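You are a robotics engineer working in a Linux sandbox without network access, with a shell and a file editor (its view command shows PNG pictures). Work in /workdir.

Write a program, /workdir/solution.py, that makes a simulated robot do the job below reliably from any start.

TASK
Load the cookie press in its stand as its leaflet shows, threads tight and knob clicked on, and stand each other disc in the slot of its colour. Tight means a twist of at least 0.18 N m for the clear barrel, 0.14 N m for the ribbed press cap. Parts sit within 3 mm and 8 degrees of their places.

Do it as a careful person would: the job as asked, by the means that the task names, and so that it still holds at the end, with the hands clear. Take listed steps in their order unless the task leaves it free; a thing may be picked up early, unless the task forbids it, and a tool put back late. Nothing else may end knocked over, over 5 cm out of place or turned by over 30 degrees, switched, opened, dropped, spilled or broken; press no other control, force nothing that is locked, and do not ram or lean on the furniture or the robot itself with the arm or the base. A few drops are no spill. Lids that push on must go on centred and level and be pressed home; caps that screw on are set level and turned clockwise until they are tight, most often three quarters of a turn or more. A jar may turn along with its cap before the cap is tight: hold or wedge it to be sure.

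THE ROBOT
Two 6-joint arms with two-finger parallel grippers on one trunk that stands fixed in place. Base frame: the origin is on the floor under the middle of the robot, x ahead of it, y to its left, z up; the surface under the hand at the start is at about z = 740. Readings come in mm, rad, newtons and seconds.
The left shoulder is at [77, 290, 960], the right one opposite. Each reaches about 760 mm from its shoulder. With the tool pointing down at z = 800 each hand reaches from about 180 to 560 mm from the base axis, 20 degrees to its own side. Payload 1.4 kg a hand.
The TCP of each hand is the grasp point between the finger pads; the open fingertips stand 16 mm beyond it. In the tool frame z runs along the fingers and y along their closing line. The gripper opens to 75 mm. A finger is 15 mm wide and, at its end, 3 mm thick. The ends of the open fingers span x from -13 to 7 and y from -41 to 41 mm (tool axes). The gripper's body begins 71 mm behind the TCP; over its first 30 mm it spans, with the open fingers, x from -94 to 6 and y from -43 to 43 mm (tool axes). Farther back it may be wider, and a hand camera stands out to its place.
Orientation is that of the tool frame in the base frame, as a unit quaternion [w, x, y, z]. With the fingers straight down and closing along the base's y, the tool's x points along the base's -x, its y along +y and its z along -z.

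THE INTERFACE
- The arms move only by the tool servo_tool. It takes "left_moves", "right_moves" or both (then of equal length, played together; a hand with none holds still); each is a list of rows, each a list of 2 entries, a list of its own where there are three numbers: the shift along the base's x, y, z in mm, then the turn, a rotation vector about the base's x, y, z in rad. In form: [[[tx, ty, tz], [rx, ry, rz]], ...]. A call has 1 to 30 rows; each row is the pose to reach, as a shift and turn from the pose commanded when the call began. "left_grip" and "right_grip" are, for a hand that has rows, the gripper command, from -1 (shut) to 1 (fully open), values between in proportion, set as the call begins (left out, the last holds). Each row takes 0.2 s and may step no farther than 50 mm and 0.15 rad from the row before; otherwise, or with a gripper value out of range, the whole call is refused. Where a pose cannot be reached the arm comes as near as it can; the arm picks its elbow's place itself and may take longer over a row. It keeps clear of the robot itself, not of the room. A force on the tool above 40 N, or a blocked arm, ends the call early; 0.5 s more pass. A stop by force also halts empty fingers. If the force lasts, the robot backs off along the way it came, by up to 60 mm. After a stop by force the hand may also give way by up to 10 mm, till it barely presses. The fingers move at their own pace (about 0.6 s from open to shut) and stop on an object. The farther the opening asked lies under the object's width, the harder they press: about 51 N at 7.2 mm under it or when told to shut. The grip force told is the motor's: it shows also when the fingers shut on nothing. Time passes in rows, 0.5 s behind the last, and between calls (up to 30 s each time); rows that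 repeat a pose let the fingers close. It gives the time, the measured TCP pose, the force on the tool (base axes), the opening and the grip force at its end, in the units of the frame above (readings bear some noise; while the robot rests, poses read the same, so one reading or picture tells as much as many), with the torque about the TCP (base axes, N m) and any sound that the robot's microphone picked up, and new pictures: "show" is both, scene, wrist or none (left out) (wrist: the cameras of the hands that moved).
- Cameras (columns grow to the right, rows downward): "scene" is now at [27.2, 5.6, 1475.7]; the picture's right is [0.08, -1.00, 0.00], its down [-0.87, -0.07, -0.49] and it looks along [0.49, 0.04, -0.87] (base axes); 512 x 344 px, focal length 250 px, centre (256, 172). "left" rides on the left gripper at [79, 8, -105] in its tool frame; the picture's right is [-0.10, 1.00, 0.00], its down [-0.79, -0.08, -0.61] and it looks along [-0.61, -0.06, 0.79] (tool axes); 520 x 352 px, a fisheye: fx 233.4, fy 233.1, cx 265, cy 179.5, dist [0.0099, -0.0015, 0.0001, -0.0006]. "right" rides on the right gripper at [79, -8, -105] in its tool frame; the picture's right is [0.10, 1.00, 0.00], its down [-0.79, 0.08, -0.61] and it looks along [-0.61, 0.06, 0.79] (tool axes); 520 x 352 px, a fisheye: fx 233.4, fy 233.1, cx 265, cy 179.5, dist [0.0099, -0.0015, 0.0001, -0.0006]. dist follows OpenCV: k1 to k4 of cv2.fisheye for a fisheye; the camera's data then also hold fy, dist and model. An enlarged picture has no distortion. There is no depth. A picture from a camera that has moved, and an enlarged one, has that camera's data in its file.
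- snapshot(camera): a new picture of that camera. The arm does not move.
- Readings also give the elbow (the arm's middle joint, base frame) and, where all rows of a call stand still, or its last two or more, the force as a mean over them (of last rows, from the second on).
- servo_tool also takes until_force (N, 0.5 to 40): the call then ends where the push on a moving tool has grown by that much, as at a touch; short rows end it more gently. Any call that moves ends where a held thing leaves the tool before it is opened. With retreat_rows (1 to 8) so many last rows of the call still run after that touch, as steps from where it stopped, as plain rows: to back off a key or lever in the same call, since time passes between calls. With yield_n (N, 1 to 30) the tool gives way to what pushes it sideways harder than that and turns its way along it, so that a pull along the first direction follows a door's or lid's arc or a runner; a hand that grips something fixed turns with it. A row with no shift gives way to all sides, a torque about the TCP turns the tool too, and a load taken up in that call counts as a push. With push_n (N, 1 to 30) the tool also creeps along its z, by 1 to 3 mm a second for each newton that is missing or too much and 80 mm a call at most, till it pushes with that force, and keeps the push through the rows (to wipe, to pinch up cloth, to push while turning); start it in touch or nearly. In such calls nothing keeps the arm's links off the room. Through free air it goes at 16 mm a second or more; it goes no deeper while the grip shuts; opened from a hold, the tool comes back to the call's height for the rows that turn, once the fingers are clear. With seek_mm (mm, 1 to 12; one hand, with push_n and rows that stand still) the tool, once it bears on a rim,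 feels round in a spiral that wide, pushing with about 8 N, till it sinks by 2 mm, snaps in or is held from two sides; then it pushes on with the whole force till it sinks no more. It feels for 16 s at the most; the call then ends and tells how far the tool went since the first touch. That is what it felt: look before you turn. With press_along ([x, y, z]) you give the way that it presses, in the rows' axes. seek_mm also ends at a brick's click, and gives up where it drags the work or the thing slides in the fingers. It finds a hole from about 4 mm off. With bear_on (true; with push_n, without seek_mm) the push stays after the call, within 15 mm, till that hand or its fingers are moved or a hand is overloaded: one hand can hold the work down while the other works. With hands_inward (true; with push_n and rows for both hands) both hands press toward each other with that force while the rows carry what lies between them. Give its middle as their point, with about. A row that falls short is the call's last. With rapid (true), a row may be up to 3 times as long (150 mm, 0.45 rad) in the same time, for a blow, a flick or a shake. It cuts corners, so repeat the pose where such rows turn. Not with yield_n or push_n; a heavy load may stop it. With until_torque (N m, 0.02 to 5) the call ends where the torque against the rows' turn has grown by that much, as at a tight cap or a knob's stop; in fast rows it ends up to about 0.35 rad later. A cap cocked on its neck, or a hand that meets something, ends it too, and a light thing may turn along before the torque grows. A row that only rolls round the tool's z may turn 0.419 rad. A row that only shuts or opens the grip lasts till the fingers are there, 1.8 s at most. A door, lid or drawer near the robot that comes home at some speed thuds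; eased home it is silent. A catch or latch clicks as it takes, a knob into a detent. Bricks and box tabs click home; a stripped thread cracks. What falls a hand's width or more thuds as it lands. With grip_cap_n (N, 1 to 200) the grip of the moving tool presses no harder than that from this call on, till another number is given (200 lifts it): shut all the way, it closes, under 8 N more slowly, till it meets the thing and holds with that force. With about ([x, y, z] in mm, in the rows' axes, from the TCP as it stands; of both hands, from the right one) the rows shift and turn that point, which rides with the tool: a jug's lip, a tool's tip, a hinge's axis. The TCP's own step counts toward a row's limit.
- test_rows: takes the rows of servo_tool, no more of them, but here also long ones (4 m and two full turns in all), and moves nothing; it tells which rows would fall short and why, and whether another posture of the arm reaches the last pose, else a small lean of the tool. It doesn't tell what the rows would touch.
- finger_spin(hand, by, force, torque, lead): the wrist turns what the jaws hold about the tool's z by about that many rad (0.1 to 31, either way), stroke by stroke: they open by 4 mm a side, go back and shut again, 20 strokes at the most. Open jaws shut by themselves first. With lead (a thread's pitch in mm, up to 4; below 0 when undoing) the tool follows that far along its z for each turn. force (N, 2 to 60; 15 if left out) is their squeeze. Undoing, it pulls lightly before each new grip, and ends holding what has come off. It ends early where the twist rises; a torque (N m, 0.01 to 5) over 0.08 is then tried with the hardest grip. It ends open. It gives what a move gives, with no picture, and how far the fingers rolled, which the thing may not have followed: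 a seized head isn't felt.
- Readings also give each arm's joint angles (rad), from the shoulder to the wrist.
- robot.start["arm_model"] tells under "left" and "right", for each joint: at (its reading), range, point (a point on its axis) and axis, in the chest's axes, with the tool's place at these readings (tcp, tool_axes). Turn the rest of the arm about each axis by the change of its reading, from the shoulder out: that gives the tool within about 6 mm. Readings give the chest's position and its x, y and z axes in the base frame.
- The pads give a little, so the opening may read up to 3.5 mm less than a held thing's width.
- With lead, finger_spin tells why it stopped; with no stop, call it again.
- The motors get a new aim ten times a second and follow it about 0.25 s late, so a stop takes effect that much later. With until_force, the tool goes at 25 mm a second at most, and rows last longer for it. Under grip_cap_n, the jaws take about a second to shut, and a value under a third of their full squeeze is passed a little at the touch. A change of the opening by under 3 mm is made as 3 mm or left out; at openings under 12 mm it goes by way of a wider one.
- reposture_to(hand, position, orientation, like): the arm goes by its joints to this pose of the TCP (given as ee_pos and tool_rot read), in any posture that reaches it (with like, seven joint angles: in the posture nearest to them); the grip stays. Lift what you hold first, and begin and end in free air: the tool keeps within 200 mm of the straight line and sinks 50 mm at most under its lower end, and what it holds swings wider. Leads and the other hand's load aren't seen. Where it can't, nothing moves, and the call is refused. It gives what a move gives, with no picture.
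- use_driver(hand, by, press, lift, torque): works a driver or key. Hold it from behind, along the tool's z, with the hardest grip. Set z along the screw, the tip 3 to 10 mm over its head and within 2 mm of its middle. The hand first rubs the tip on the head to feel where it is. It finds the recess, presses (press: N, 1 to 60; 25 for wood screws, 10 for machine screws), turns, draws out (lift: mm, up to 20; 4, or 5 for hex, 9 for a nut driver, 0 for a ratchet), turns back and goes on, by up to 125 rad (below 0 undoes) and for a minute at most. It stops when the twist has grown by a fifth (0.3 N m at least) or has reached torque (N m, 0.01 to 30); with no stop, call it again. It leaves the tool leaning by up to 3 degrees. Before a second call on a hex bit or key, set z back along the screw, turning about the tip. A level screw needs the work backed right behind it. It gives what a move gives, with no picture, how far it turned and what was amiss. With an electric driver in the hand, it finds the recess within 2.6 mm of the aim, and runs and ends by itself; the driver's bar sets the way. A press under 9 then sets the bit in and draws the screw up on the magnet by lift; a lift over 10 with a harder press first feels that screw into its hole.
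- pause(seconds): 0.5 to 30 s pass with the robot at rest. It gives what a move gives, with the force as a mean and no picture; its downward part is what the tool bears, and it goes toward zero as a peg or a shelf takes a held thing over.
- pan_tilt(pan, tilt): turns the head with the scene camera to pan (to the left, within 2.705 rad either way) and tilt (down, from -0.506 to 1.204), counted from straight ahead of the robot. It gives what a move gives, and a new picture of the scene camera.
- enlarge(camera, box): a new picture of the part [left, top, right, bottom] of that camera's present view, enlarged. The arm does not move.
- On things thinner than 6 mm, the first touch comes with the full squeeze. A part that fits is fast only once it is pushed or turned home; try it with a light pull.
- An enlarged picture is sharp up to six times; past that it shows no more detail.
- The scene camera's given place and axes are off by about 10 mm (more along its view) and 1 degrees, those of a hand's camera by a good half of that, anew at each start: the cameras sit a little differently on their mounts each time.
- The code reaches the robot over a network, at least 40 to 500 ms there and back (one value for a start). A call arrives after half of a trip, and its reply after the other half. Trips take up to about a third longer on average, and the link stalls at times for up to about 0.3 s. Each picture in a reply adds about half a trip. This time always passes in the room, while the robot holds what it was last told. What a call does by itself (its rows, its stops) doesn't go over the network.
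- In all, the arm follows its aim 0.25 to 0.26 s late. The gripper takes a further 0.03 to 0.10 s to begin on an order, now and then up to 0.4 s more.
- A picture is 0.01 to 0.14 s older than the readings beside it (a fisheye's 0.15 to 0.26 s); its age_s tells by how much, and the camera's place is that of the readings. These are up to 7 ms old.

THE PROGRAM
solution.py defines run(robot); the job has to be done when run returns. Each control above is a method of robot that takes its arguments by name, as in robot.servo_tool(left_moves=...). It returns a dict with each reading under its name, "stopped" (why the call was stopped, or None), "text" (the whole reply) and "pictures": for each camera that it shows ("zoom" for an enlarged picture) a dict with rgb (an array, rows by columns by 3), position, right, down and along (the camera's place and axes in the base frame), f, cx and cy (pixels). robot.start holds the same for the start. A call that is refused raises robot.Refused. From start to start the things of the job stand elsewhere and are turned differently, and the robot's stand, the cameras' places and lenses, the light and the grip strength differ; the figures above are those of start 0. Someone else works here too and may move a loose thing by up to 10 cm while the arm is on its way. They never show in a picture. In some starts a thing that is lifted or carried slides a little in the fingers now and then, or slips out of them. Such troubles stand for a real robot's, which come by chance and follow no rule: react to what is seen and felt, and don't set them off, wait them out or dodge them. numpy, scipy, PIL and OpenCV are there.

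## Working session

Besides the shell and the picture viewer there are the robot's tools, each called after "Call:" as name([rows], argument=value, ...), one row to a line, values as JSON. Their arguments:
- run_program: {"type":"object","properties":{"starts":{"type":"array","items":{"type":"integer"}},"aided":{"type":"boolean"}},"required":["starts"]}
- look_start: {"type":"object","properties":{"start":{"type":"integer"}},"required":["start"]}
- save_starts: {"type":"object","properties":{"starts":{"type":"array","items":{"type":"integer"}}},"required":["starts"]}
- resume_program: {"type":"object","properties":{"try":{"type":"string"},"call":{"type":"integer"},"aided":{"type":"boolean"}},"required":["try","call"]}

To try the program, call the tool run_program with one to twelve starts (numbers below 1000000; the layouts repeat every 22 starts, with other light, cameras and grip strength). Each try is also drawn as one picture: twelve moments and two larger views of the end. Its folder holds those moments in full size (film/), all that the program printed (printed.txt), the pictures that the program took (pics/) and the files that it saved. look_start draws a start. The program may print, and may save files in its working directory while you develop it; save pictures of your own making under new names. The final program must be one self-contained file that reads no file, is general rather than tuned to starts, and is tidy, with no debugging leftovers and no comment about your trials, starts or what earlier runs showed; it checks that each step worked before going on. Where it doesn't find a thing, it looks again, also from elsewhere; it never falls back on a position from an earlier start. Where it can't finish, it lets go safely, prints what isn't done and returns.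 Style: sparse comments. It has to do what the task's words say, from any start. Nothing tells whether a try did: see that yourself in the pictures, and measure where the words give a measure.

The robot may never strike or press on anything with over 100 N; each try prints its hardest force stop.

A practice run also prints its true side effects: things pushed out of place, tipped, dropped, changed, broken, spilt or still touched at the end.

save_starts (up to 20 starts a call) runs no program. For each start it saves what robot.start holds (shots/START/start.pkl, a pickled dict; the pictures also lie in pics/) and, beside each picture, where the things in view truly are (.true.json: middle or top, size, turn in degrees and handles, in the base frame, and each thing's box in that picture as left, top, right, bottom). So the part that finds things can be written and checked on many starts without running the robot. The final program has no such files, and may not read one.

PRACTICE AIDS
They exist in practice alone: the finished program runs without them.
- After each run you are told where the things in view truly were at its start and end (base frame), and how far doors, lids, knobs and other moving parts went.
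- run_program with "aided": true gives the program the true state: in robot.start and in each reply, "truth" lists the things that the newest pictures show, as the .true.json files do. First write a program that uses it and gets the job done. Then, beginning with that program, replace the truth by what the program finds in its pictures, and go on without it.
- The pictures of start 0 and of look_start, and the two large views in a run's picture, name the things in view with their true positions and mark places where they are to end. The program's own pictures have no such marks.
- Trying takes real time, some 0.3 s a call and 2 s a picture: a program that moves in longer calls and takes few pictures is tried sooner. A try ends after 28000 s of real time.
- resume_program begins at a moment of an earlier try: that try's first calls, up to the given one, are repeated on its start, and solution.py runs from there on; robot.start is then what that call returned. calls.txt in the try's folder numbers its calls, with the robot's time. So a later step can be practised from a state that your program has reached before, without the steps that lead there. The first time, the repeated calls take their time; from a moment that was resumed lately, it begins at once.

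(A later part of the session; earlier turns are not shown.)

```bash
cd /workdir && ls runs | tail -20 && wc -l src/*.py && cat src/job.py
```

```text
034_start43
034_start45
034_start64
034_start76
034_start77
034_start78
034_start79
035_start78
036_start80
036_start81
036_start82
036_start83
036_start84
036_start85
036_start86
036_start87
036_start88
036_start90
036_start91
036_start92
   354 src/arm.py
    44 src/cam.py
   230 src/fit.py
   616 src/job.py
    90 src/kin.py
   185 src/plan.py
   186 src/shape.py
   459 src/survey.py
   331 src/world.py
  2495 total
from plan import *
from contextlib import suppress
from itertools import product


PADS = np.array([0.0, 0.0, 10.0])


class Job:
    def __init__(self, robot):
        self.robot, self.belief = robot, Belief()
        self.world = World(self.belief)
        self.survey = Survey(robot, self.world)
        self.arms = [Arm(robot, side, self.belief) for side in ('left', 'right')]
        self.taken = None

    def note(self, *words, **things):
        pass

    # moving about

    def travel(self, arm, goal, opening=None):
        """Takes the arm to a pose, or to joint readings, around whatever stands in the way."""
        parking = goal.ndim == 1
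        for other in self.arms:
            if other is not arm and not parking:
                self.park(other)
        arm.aim()
        points = self.world.obstacles(*(arm.load or ())[:1])
        stops = route(arm, goal if parking else arm.joints(goal)[0], max(arm.width, opening or 0), points, arm.load)
        if stops is None:
            raise Trouble('no free way for the arm')
        arm.parked = False
        self.must(arm.swing(stops, grip=opening, hold=int(not parking)))

    def must(self, reply):
        if reply['stopped']:
            raise Trouble(reply['stopped'])
        return reply

    def park(self, arm):
        if not arm.parked:
            self.travel(arm, arm.aside)
            arm.parked = True

    def look_around(self):
        for arm in self.arms:
            self.park(arm)
        for pan in (0.0, 0.3, -0.3):
            self.survey.shoot(pan)
            if self.survey.read(*(arm.load[0] for arm in self.arms if arm.load)):
                self.note('survey', {p.name: p.T is not None and np.r_[p.centre(), np.degrees(np.arccos(p.T[2, 2].clip(-1, 1)))].round().astype(int).tolist() for p in self.world.parts.values() if not p.home and p not in self.world.pockets.values()})
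                return
        raise Trouble('the stand is not in sight')

    def start(self):
        for arm in self.arms:
            arm.find_fingers()
            self.must(arm.swing([arm.aside]))
            arm.parked = True
        self.look_around()
        self.persist(self.calibrate)

    def calibrate(self, mishaps):
        """Each hand looks at the stand from two sides, which ties the arms and the head to it."""
        for arm in self.arms:
            for turn in (-40, 40):
                self.travel(arm, self.viewpoint(arm, turn + 8 * mishaps))
                view = arm.wide()
                self.see_stand(arm, view, radius=45)
            arm.palette = Palette(view, self.survey.palette)
        return self.survey.read()

    def viewpoint(self, arm, turn):
        target = apply(self.belief.stand(), DECK * UP)
        d = target - SH[arm.side]
        yaw = np.degrees(np.arctan2(d[1], d[0])) + turn
        poses = [pose(target - R @ (arm.mount[:3, 3] + reach * ry(0.2) @ arm.mount[:3, 2]), R)
                 for reach in (290, 340, 400, 470) for tilt in (0, 15, 30) for R in (hand(yaw, tilt), hand(yaw - turn / 2, tilt))]
        points = self.world.obstacles()
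        costs = [pose_cost(arm, lifted(T, -35), 75, points, 35) + 0.15 * i for i, T in enumerate(poses)]
        if not np.isfinite(min(costs)):
            raise Trouble('no place to look from')
        return poses[int(np.argmin(costs))]

    # looking with the hand

    def blocks(self, arm, *leave):
        held = placed(arm.tool() @ arm.load[1], arm.load[0].cover) if arm.load and arm.load[0] not in leave else []
        near = [s for p in self.world.parts.values() if p.T is not None and p not in leave
                and np.linalg.norm(p.centre() - arm.tool()[:3, 3]) < 260 for s in placed(p.T, p.cover)]
        return arm.blocks() + held + near

    def around(self, seat):
        return apply(self.belief.stand(), spokes(8) * (42 if seat[2, 2] > 0.5 else 55) + seat[:3, 3] * [1, 1, 0] + 28 * UP)

    def see_stand(self, arm, view, radius=None):
        """Finds the stand, with the parts that sit fast in it, and so learns the arm's errors too."""
        self.belief.loosen_stand(0.3, 0.15)
        fast = [p for p in self.world.parts.values() if p.home and p.name in ('nozzle ring', 'clear barrel', 'press cap')]
        shape = Group([(self.survey.stand_shape, pose())] + [(p.shape, p.seat) for p in fast])
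        blocks = self.blocks(arm, *fast)
        guess = self.belief.stand()
        for last in (False, True):
            prior, update = self.belief.sight(arm.camera, self.belief.stand, np.zeros((6, 6)))
            fix = search(shape, view, guess, prior, blocks, radius)
            self.note('stand', fix=fix, shape=shape, view=view, blocks=blocks, was=guess, prior=prior, arm=arm)
            if fix.support > 0.6 or last:
                break
            self.belief.touched(arm.side)
            self.belief.loosen_stand(2, 1)
        if fix.support < 0.4 or fix.count < 20:
            raise Trouble('the stand is not where it was')
        update(fix)
        view.T = arm.camera()
        self.world.settle()

    def see_part(self, arm, part, unsure=7.0):
        """Finds a resting part from close by. It is taken to rest flat unless a leaning pose fits clearly better."""
        def attempt(guess, lean):
            lies = abs(guess[2, 2]) < 0.5
            others = swivelled(guess, part.centre(guess), (-8, 8) if unsure > 3 and (len(part.likes) == 6 or lies) else ())
            if lies and part.name == 'clear barrel':
                prior = spread(unsure, lean / 4, lean / 4, unsure)
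                return search(barrel_outline(), view, guess, prior, blocks, others=others, rough=True), lambda fix: fix.T
            prior, update = self.belief.sight(arm.camera, lambda x: guess, spread(unsure, 0.3 + lean / 4 + unsure / 10, lean, unsure))
            return search(part.shape, view, guess, prior, blocks, others=others), update

        view = arm.close_up(np.vstack([apply(part.T, part.body) + 2.5 * unsure * u for u in spokes(4)]))
        blocks, guesses, part.rivals = arm.blocks() + self.world.screens(part), [part.T] + part.rivals, []
        lean = 5.0 if part.name == 'dough log' else max(part.height / 60, 0.3)
        fix, update = max((attempt(guess, lean) for guess in guesses), key=lambda a: a[0].support)
        if unsure > 3 and (part.astray or fix.support < 0.5):
            leaning = max((attempt(guess, 11) for guess in guesses), key=lambda a: a[0].support)
            self.note('leaning', fix.support, leaning[0].support, len(guesses))
            if leaning[0].support > max(fix.support + 0.14, 0.5):
                fix, update = leaning
        self.note(part.name, fix=fix, shape=part.shape, view=view, blocks=blocks, was=part.T, arm=arm)
        if fix.support <= 0.3:
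            raise Trouble(f'the {part.name} is not where it was')
        part.T = update(fix)
        self.world.track_rest()

    def see_spare(self, arm, part):
        """Finds a disc by the holder that it stands in, and makes sure of its colour."""
        world, guess = self.world, self.world.holder
        view = arm.close_up(apply(guess, box((-105, 105), (-42, 42), (0, 50))))
        blocks = self.blocks(arm)
        prior, update = self.belief.sight(arm.camera, lambda x: guess, spread(12, 1, 0.2, 4))
        fix = search(self.survey.holder_shape, view, guess, prior, blocks, 20, [guess @ pose((x, 0, 0)) for x in (-36, 36)])
        self.note('holder', fix=fix, shape=self.survey.holder_shape, view=view, blocks=blocks, was=guess, prior=prior, arm=arm)
        if fix.support < 0.4:
            raise Trouble('the holder is not where it was')
        world.holder = update(fix)
        world.settle()
        view.T = arm.camera()
        self.note('hue', rim_hue(arm.palette, view, part.T))
        if not suits(part.name, rim_hue(arm.palette, view, part.T)):
            inmates = list(world.pockets.values())
            for inmate in inmates:
                world.unseat(inmate)
            self.survey.fill_pockets(inmates, lambda T: rim_hue(arm.palette, view, T))
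            part.astray = part.disowned = world.loose(part)
            raise Trouble(f'the {part.name} is not where it was')

    def examine(self, part):
        """Looks at a loose part from where nothing hides it, and tells the top of the lying barrel from its foot."""
        points, screens, looks = self.world.obstacles(), self.world.screens(part), []
        for arm, yaw, tilt in product(self.arms, range(-120, 121, 10), range(-12, 40, 12)):
            R = hand(yaw, tilt)
            sight = R @ ry(0.35) @ arm.mount[:3, 2]
            T = pose(part.centre() - R @ arm.mount[:3, 3] - 215 * sight, R)
            if not part.doubtful() or abs(sight @ part.T[:3, 2]) < 0.13:
                looks.append((pose_cost(arm, T, 75, points, 10) + 8 * unseen(arm, T, part, screens) + (tilt / 20)**2, arm, T))
        cost, arm, T = min(looks, key=lambda look: look[0])
        if np.isfinite(cost):
            self.travel(arm, T, 75)
            self.see_part(arm, part)
        if np.isfinite(cost) and part.doubtful():
            score = uprightness(part, *(arm.close_up(apply(S, cylinder(24, -4, 12))) for S in (part.T, part.T @ part.flip)))
            self.note('ends', score, part.T[:3, 2])
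            part.T, part.ends_known = part.T @ part.flip if score < 0 else part.T, True
        part.examined = True

    def see_load(self, arm, view):
        """Finds how the part sits in the fingers."""
        part, H = arm.load
        T, blocks = arm.tool() @ H, arm.blocks()
        both = np.kron(np.eye(2), arm.tool()[:3, :3])
        tight = both @ np.diag(np.array([0.7, 0.4, 0.7, *np.radians([0.5, 0.8, 0.5])])**2) @ both.T
        fix = refine(part.shape, [view], T, tight, blocks, (2, 1.2, 0.8, 0.5, 0.5), plain=True)
        for drop, margin in ((0, 1.08), (9, 1.2), (18, 1.2)):
            S = lifted(T, -drop)
            free = search(part.shape, view, S, spread(3, 3, 3, 5), blocks, plain=True,
                          others=swivelled(S, S[:3, 3], (-6, 6) if len(part.likes) == 6 else ()))
            if free.count > margin * fix.count + 2:
                self.note('slid', drop, fix.count, free.count)
                fix = free
        self.note('held ' + part.name, fix=fix, shape=part.shape, view=view, blocks=blocks, was=T)
        if fix.support > 0.35:
            arm.load = part, inv(arm.tool()) @ fix.T

    def inspect(self, arm, part, put_there=True):
        """Whether the part is down in the seat that it was last carried to."""
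        slot = part.slot
        seat, part.seat = seat_of(self.world, part, slot)[0], None
        part.T = self.belief.stand() @ seat
        view = arm.close_up(np.vstack([apply(part.T, part.body), self.around(seat)]))
        self.see_stand(arm, view)
        T, part.T = self.belief.stand() @ seat, None
        blocks = arm.blocks() + placed(self.belief.stand(), self.survey.stand_shape.solids)
        blocks += [s for p in self.world.parts.values() if p.seat is not None for s in placed(p.T, p.shape.solids)]
        fix = search(part.shape, view, T, spread(1.5, 4, 4, 3), blocks)
        self.note('seated ' + part.name, fix=fix, shape=part.shape, view=view, blocks=blocks, was=T, arm=arm)
        high = fix.support > 0.5 and between(T, fix.T)[2] > 2.8
        if part.name == 'tree disc':
            there, high = tone_share(arm.palette, view, apply(T, spokes(48) * 21 + 3 * UP), blocks, 'green') > 0.5, False
        elif part.name in HUES:
            there = suits(part.name, rim_hue(arm.palette, view, T)) and (put_there or fix.support > 0.45)
        elif part.name == 'dough log':
            there = put_there or hue_of(arm.palette, view, apply(T, np.vstack([spokes(16) * r + 50 * UP for r in (5, 10, 14)])), 0)[0] > 0.3
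        else:
            there = fix.support > (0.3 if put_there else 0.5)
        if there:
            part.seat = inv(self.belief.stand()) @ fix.T if high else seat
            part.home = not high and slot is None and part.name not in FASTENED
            if part.name in HUES:
                self.world.lodgers[self.world.slots[part.name] if slot is None else slot] = part
        part.astray |= not there
        self.world.settle()
        return there and not high

    def hunt(self, part):
        """Looks with the hands for a part that the head doesn't see: in its seat, and all around."""
        part.astray = True
        for arm, turn in product(self.arms, (-40, 40)):
            self.travel(arm, self.viewpoint(arm, turn), 75)
            if part.sent:
                self.inspect(arm, part, put_there=False)
            if part.T is None:
                self.survey.seek(part, [arm.wide()], arm.close_up, arm.palette)
            if part.T is not None:
                return
        part.disowned = False
        raise Trouble(f'the {part.name} is not in sight')

    # taking and leaving

    def touch_down(self, arm, tool, middle, look):
        """Sets the fingertips down beside a disc that lies flat."""
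        for again in range(4):
            if again:
                self.must(arm.go(lifted(tool(), 24)))
            self.must(arm.go(arm.poised(tool(), 10), step=7, hold=2))
            look(1.5)
            arm.trim(middle, apply(tool(), middle), 0.7, 6, dipping=True)
            self.must(arm.dip(middle, apply(tool(), middle)[2] - 3))
            self.belief.touched(arm.side)
            off = apply(arm.tool(), middle) - apply(tool(), middle)
            self.note('touched', off, arm.reply[arm.side + '_force'])
            if np.linalg.norm(off[:2]) < 2 + 0.5 * again and off[2] < 1.5 + 0.3 * again:
                return

    def grasp(self, part, option):
        """Shuts the fingers on a resting part; gives up early if it lies otherwise than the plan took it to."""
        arm, grip = option.arm, option.grip

        def tool():
            return part.T @ option.like @ grip.G

        def look(unsure):
            if unseen(arm, arm.tool(), part, self.world.screens(part)) < 0.6:
                self.see_part(arm, part, unsure)
            elif unsure > 3:
                with suppress(Trouble):
                    self.see_stand(arm, arm.wide())

        planned, rise = tool(), rise_over(part, part.T, tool())
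        if self.world.loose(part) and not part.examined and unseen(arm, lifted(planned, rise), part, self.world.screens(part)) > 0.4:
            self.examine(part)
            return False
        self.travel(arm, lifted(planned, rise), opening_for(grip))
        if part.seat is not None:
            self.see_stand(arm, arm.close_up(self.around(part.seat)))
< truncated lines 316-339 >
...ol(), arm.tool()))
        if not grip.holds(arm.width):
            arm.grip(opening_for(grip), grip_cap_n=200)
            part.disowned = True
            raise Trouble(f'the fingers missed the {part.name}')
        centre = pose(grip.G[:3, 3] * [0, 0, 1] if grip.kind != 'faces' else grip.G[:3, 3])
        wanted = inv(grip.G) @ centre
        off = between(wanted, inv(arm.tool()) @ part.T @ option.like @ centre) * [1, 0, 1, 0, 1, 0]
        arm.load, self.taken = (part, nudge(wanted, off) @ inv(centre)), option
        return True

    def lift(self, arm):
        part, H = arm.load
        rise = rise_over(part, arm.tool() @ H, arm.tool())
        if part.seat is not None:
            rise = max(rise, seat_of(self.world, part)[1] + 10)
        self.world.unseat(part)
        self.belief.touched(arm.side)
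        self.must(arm.go(lifted(arm.tool(), 8), lifted(arm.tool(), rise + 4), step=14))

    def let_go(self, arm, grip, rise, hold_still=False):
        part, H = arm.load
        part.T, part.examined, arm.load = arm.tool() @ H, False, None
        if not hold_still:
            self.must(arm.relax())
        self.must(arm.grip(opening_for(grip), grip_cap_n=200))
        self.must(arm.go(lifted(arm.tool(), max(rise, rise_over(part, part.T, arm.tool()))), hold=1))
        self.belief.touched(arm.side)

    def set_down(self, option, T):
        arm, part = option.arm, option.arm.load[0]

        def tool(h):
            return lifted(T @ option.like @ inv(arm.load[1]), h)

        self.travel(arm, tool(25))
        self.see_load(arm, arm.close_up(apply(arm.tool() @ arm.load[1], part.body)))
        self.must(arm.go(tool(7), hold=1))
        if between(tool(7), arm.tool())[2] < 5:
            self.must(arm.go(tool(-3), step=3, hold=1, free=False))
        self.note('set down', between(tool(0), arm.tool()))
        self.let_go(arm, option.grip, 20)
        part.T = pose((part.centre() - part.centre(T)) * [1, 1, 0]) @ T

    def insert(self, option, slot):
        """Brings the held part into its seat, as far as it goes with a push. False if it doesn't go in."""
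        arm, part = option.arm, option.arm.load[0]
        seat, entry = seat_of(self.world, part, slot)
        short = SHORT.get(part.name, 0)

        def tool(h):
            return lifted(self.belief.stand() @ seat @ option.like @ inv(arm.load[1]), h)

        def look():
            view = arm.close_up(np.vstack([self.around(seat), apply(arm.tool() @ arm.load[1], part.body)]))
            if option.grip.kind != 'faces':
                self.see_load(arm, view)
            self.see_stand(arm, view)

        def gap():
            return apply(arm.tool(), foot())[2] - apply(tool(0), foot())[2]

        def foot():
            body = apply(arm.tool() @ arm.load[1], part.body)
            return apply(inv(arm.tool()), body[body[:, 2] < body[:, 2].min() + 3].mean(0))

        self.travel(arm, tool(entry + 28))
        look()
        for shift in np.vstack([np.zeros((2, 3)), 1.3 * spokes(3), 2.2 * spokes(5, 1)]):
            self.must(arm.go(arm.poised(tool(entry), 8), step=7, hold=2))
            if gap() > entry + 16:
                return False
            look()
            arm.trim(foot(), apply(tool(entry), foot()) + shift, 0.5, 6, dipping=True)
            self.note('poised', between(tool(entry), arm.tool()))
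            self.must(arm.dip(foot(), apply(tool(entry), foot())[2] - (3 if entry - short < 3 else 8)))
            self.note('dipped', between(tool(entry), arm.tool()), arm.reply[arm.side + '_force'])
            self.belief.touched(arm.side)
            if entry - short < 3 or gap() < entry - 2.2:
                break
            self.must(arm.go(tool(entry + 24)))
        else:
            return False
        if part.name == 'tree disc':
            look()
            arm.trim(foot(), apply(tool(short), foot()), 0.4, 8)
            self.note('trimmed', between(tool(short), arm.tool()), arm.reply[arm.side + '_force'])
        else:
            self.must(arm.go(tool(short), step=6, hold=1, free=False))
            self.note('down', between(tool(short), arm.tool()), arm.reply[arm.side + '_force'], sounds(arm.reply))
        if part.name not in SHORT:
            self.must(arm.follow([arm.joints(tool(max(gap() - 3, 0)))[0]] * 2, press=(0, 3), hold=2))
            self.note('pressed', between(tool(short), arm.tool()), arm.reply[arm.side + '_force'], sounds(arm.reply))
        part.seat = seat
        return True

    def click(self, option, part):
        """Pushes the knob on, harder and harder, till it is heard to snap or bears more than a loose one could."""
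        arm = option.arm
        q = arm.joints(self.belief.stand() @ part.seat @ option.like @ inv(arm.load[1]))[0]
        for force in (6, 11, 15, 18, 22, 26, 31):
            reply = arm.follow([q] * 2, press=(force - 3, force), hold=2)
            self.note('pressed', force, between(arm.tool_at(q), arm.tool()), arm.reply[arm.side + '_force'], sounds(reply), reply['stopped'])
            if 'snap' in reply['text']:
                return True
        return reply[arm.side + '_force'][2] > 27

    def twist(self, arm, axis, wanted):
        """Winds the wrist up against the thread; whether it bore this twist over the joints' friction."""
        before, start = arm.tool(), arm.aim()
        about = apply(arm.read @ inv(before), axis)
        for angle in np.arange(0.05, 0.24, 0.02):
            reply = self.must(arm.send([pose(about, rot(-angle * arm.to_read(UP))) @ pose(-about) @ start] * 3))
            lever = (arm.tool()[:3, 3] - axis) / 1000
            torque = (reply[arm.side + '_wrist_torque'] + np.cross(lever, reply[arm.side + '_force']))[2] - 0.12
            self.note('twist', angle, torque, between(before, arm.tool()))
            if torque >= wanted:
                return True
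        return False

    def screw(self, option, part, degrees):
        """Turns the part stroke by stroke, clockwise or, below zero, back. Gives the turn at which it came tight."""
        arm, grip, H = option.arm, option.grip, option.arm.load[1]
        T = self.belief.stand() @ part.seat @ option.like
        first, last = stroke_range(arm, part, grip, lifted(T, 11), self.world.obstacles(part))[::int(np.sign(degrees))]
        self.note('strokes', first, last)

        def state():
            now = inv(T) @ arm.tool() @ H
            return np.degrees(np.arctan2(now[1, 0], now[0, 0])) * T[2, 2], now[2, 3] * T[2, 2]

        def turn(to, step, h):
            angles = np.linspace(state()[0], to, int(abs(to - state()[0]) / step) + 2)[1:]
            return [arm.joints(lifted(S @ inv(H), h))[0] for S in swivelled(T, T[:3, 3], angles)]

        turned, height = 0, state()[1]
        for _ in range(40):
            start, h = state()
            reply = arm.follow(turn(last, 6.5, h), **(dict(press=4, until_torque=0.25) if degrees > 0 else {}))
            self.note('stroke', between(T, arm.tool() @ H), reply['stopped'], 100 * np.array(reply[arm.side + '_wrist_torque']), reply[arm.side + '_force'], sounds(reply))
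            tight = degrees > 0 and reply['stopped'] and self.twist(arm, T[:3, 3], TWIST[part.name] + 0.18)
            turned += abs(state()[0] - start)
            if tight or turned > abs(degrees):
                return turned if tight else None
            if abs(state()[0] - last) < 15:
                arm.send([fk(arm.side, arm.q)[0]] * 2, grip=opening_for(grip) - 6, grip_cap_n=200)
                H = inv(grip.G)
                arm.load = part, H
                self.must(arm.follow(turn(first, 7.8, max(height - np.sign(degrees) * PITCH * turned / 360, 0))))
                arm.grip(0, grip_cap_n=part.force)

    def fasten(self, option):
        """Screws or clicks the part that is held in its seat, lets it go and checks on it."""
        arm, part = option.arm, option.arm.load[0]
        if part.name in TWIST and self.screw(option, part, 1350) is None:
            self.lift(arm)
            if part.name == 'clear barrel':
                arm.load, part.ends_known = (part, arm.load[1] @ part.flip), True
                self.taken.grip = min(part.grips, key=lambda g: np.abs(g.G - part.flip @ option.grip.G).max())
            raise Trouble(f'the thread of the {part.name} does not take')
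        fast = part.name != 'palm knob' or self.click(option, part)
        self.let_go(arm, option.grip, 20, part.name in SHORT)
        if not self.inspect(arm, part):
            part.cocked = part.name in TWIST and part.seat is not None
            raise Trouble(f'the {part.name} is not down in its seat')
        if not fast:
            raise Trouble('the knob has not clicked')
        part.home = part.slot is None

    # the job

    def back_off(self, arm):
        arm.go(lifted(arm.tool(), 25), hold=3, free=False)

    def recover(self):
        """Gets the hands clear after a mishap, and finds out afresh where everything is."""
        for arm in self.arms:
            part = arm.load and arm.load[0]
            if part and part.seat is not None:
                self.let_go(arm, self.taken.grip, 20)
            elif not arm.parked:
                self.back_off(arm)
            if arm.load and not self.taken.grip.holds(arm.width):
                seat = self.belief.stand() @ seat_of(self.world, part, part.slot)[0]
                near = part.sent and np.linalg.norm(between(seat, arm.tool() @ arm.load[1])[:2]) < 60
                arm.load, part.astray = None, True
                arm.grip(75, grip_cap_n=200)
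                if near:
                    self.inspect(arm, part, put_there=False)
        self.world.settle()
        self.look_around()

    def carry(self, part, aside):
        """Takes a part one stage nearer to its place, or aside. True if it was carried anywhere."""
        arm = next((a for a in self.arms if a.load), None)
        if arm is None and part.T is None:
            return self.hunt(part)
        if arm is None and self.world.loose(part) and not part.examined and (part.astray or part.doubtful()):
            self.examine(part)
        if arm is None and not aside and part.name in STACK and (others := in_the_way(self.world, self.arms, part)):
            return self.place(others[0], aside=True)
        move = plan_move(self.world, self.arms, part, arm and {(arm, self.taken.grip): self.taken}, aside)
        if not np.isfinite(move.cost):
            raise Trouble(f'no way to take the {part.name} to its place')
        self.note('plan', part.name, move.take.arm.side, move.take.grip.kind, move.take.grip.tilt, move.take.cost, move.leave.cost,
                  move.slot, None if move.spot is None else move.spot[:3, 2:])
        if arm is None and not self.grasp(part, move.take):
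            return False
        part.slot, part.sent = move.slot, move.spot is None
        if part.name in FASTENED and part.seat is not None:
            part.seat = seat_of(self.world, part)[0]
            if not part.cocked:
                return self.fasten(move.take)
            self.screw(move.take, part, -1000)
            part.cocked = False
        if arm is None:
            self.lift(move.take.arm)
        if move.spot is not None:
            self.set_down(move.leave, move.spot)
        elif self.insert(move.leave, move.slot):
            self.fasten(move.leave)
        else:
            self.back_off(move.leave.arm)
            if part.name in STACK:
                self.carry(part, aside=True)
            raise Trouble(f'the {part.name} does not go in')
        return True

    def persist(self, step):
        """Repeats a step till it tells that it is done, and recovers after each mishap."""
        mishaps, shaken = 0, False
        for _ in range(24):
            try:
                if shaken:
                    self.recover()
                shaken = False
                if step(mishaps):
                    return
            except (Trouble, self.robot.Refused) as why:
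                self.note('TROUBLE', why)
                mishaps, shaken = mishaps + 1, True
                if mishaps > 5:
                    raise
        raise Trouble('the work does not get on')

    def place(self, part, aside=False):
        def step(mishaps):
            self.save(part.name)
            part.astray |= mishaps > 1
            return part.home or self.carry(part, aside) and aside

        self.persist(step)

    def work(self):
        world = self.world
        spares = [world.parts[name] for name in HUES]
        for part in map(world.parts.get, STACK):
            if part.name == 'clear barrel' and not part.home:
                for spare in spares:
                    if spare.seat is None and spare.T is not None and hemmed_in(world, self.arms, spare):
                        self.place(spare, aside=True)
            self.place(part)
        while spares := [p for p in spares if not p.home]:
            ready = [p for p in spares if world.slots[p.name] not in world.lodgers]
            moves = {p: plan_move(world, self.arms, p) for p in ready if p.T is not None}
            self.place(max(ready, key=lambda p: p in moves and (1 + (moves[p].slot is not None)) * np.isfinite(moves[p].cost)))
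        for arm in self.arms:
            self.park(arm)

    def put_down(self, arm):
        """Leaves the held part on the table, however it lies in the fingers."""
        part, H = arm.load
        points, poses = self.world.obstacles(), []
        for spot, yaw, tilt in product(free_spots(self.world, self.arms, part, 50), range(-90, 91, 30), (0, 20, 40)):
            R = hand(yaw, tilt)
            body = apply(pose(R=R) @ H, part.body)
            poses.append(pose(spot - [*body.mean(0)[:2], min(body[:, 2].min(), -20) - 12], R))
        self.travel(arm, min(poses, key=lambda T: pose_cost(arm, T, 75, points, 30)))
        arm.go(lifted(arm.tool(), -14), step=4, free=False)

    def give_up(self):
        """Puts down what is held and takes the hands away."""
        for arm in self.arms:
            with suppress(Exception):
                if arm.load and arm.load[0].seat is None and self.taken.grip.holds(arm.width):
                    self.carry(arm.load[0], aside=True)
            with suppress(Exception):
                if arm.load and arm.load[0].seat is None and self.taken.grip.holds(arm.width):
                    self.put_down(arm)
                if arm.load:
                    self.let_go(arm, self.taken.grip, 30)
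            with suppress(Exception):
                if not arm.parked:
                    self.back_off(arm)
                self.park(arm)


def run(robot):
    job = Job(robot)
    try:
        job.start()
        job.work()
    except Exception as why:
        job.give_up()
        print(f'Stopped: {why}. Not done:', ', '.join(p.name for p in job.world.parts.values() if not p.home) or 'nothing')


def sounds(reply):
    return [l for l in reply['text'].split('\n') if not l.startswith(('left', 'right', 'time', 'chest', 'head pan', 'stopped'))]
```

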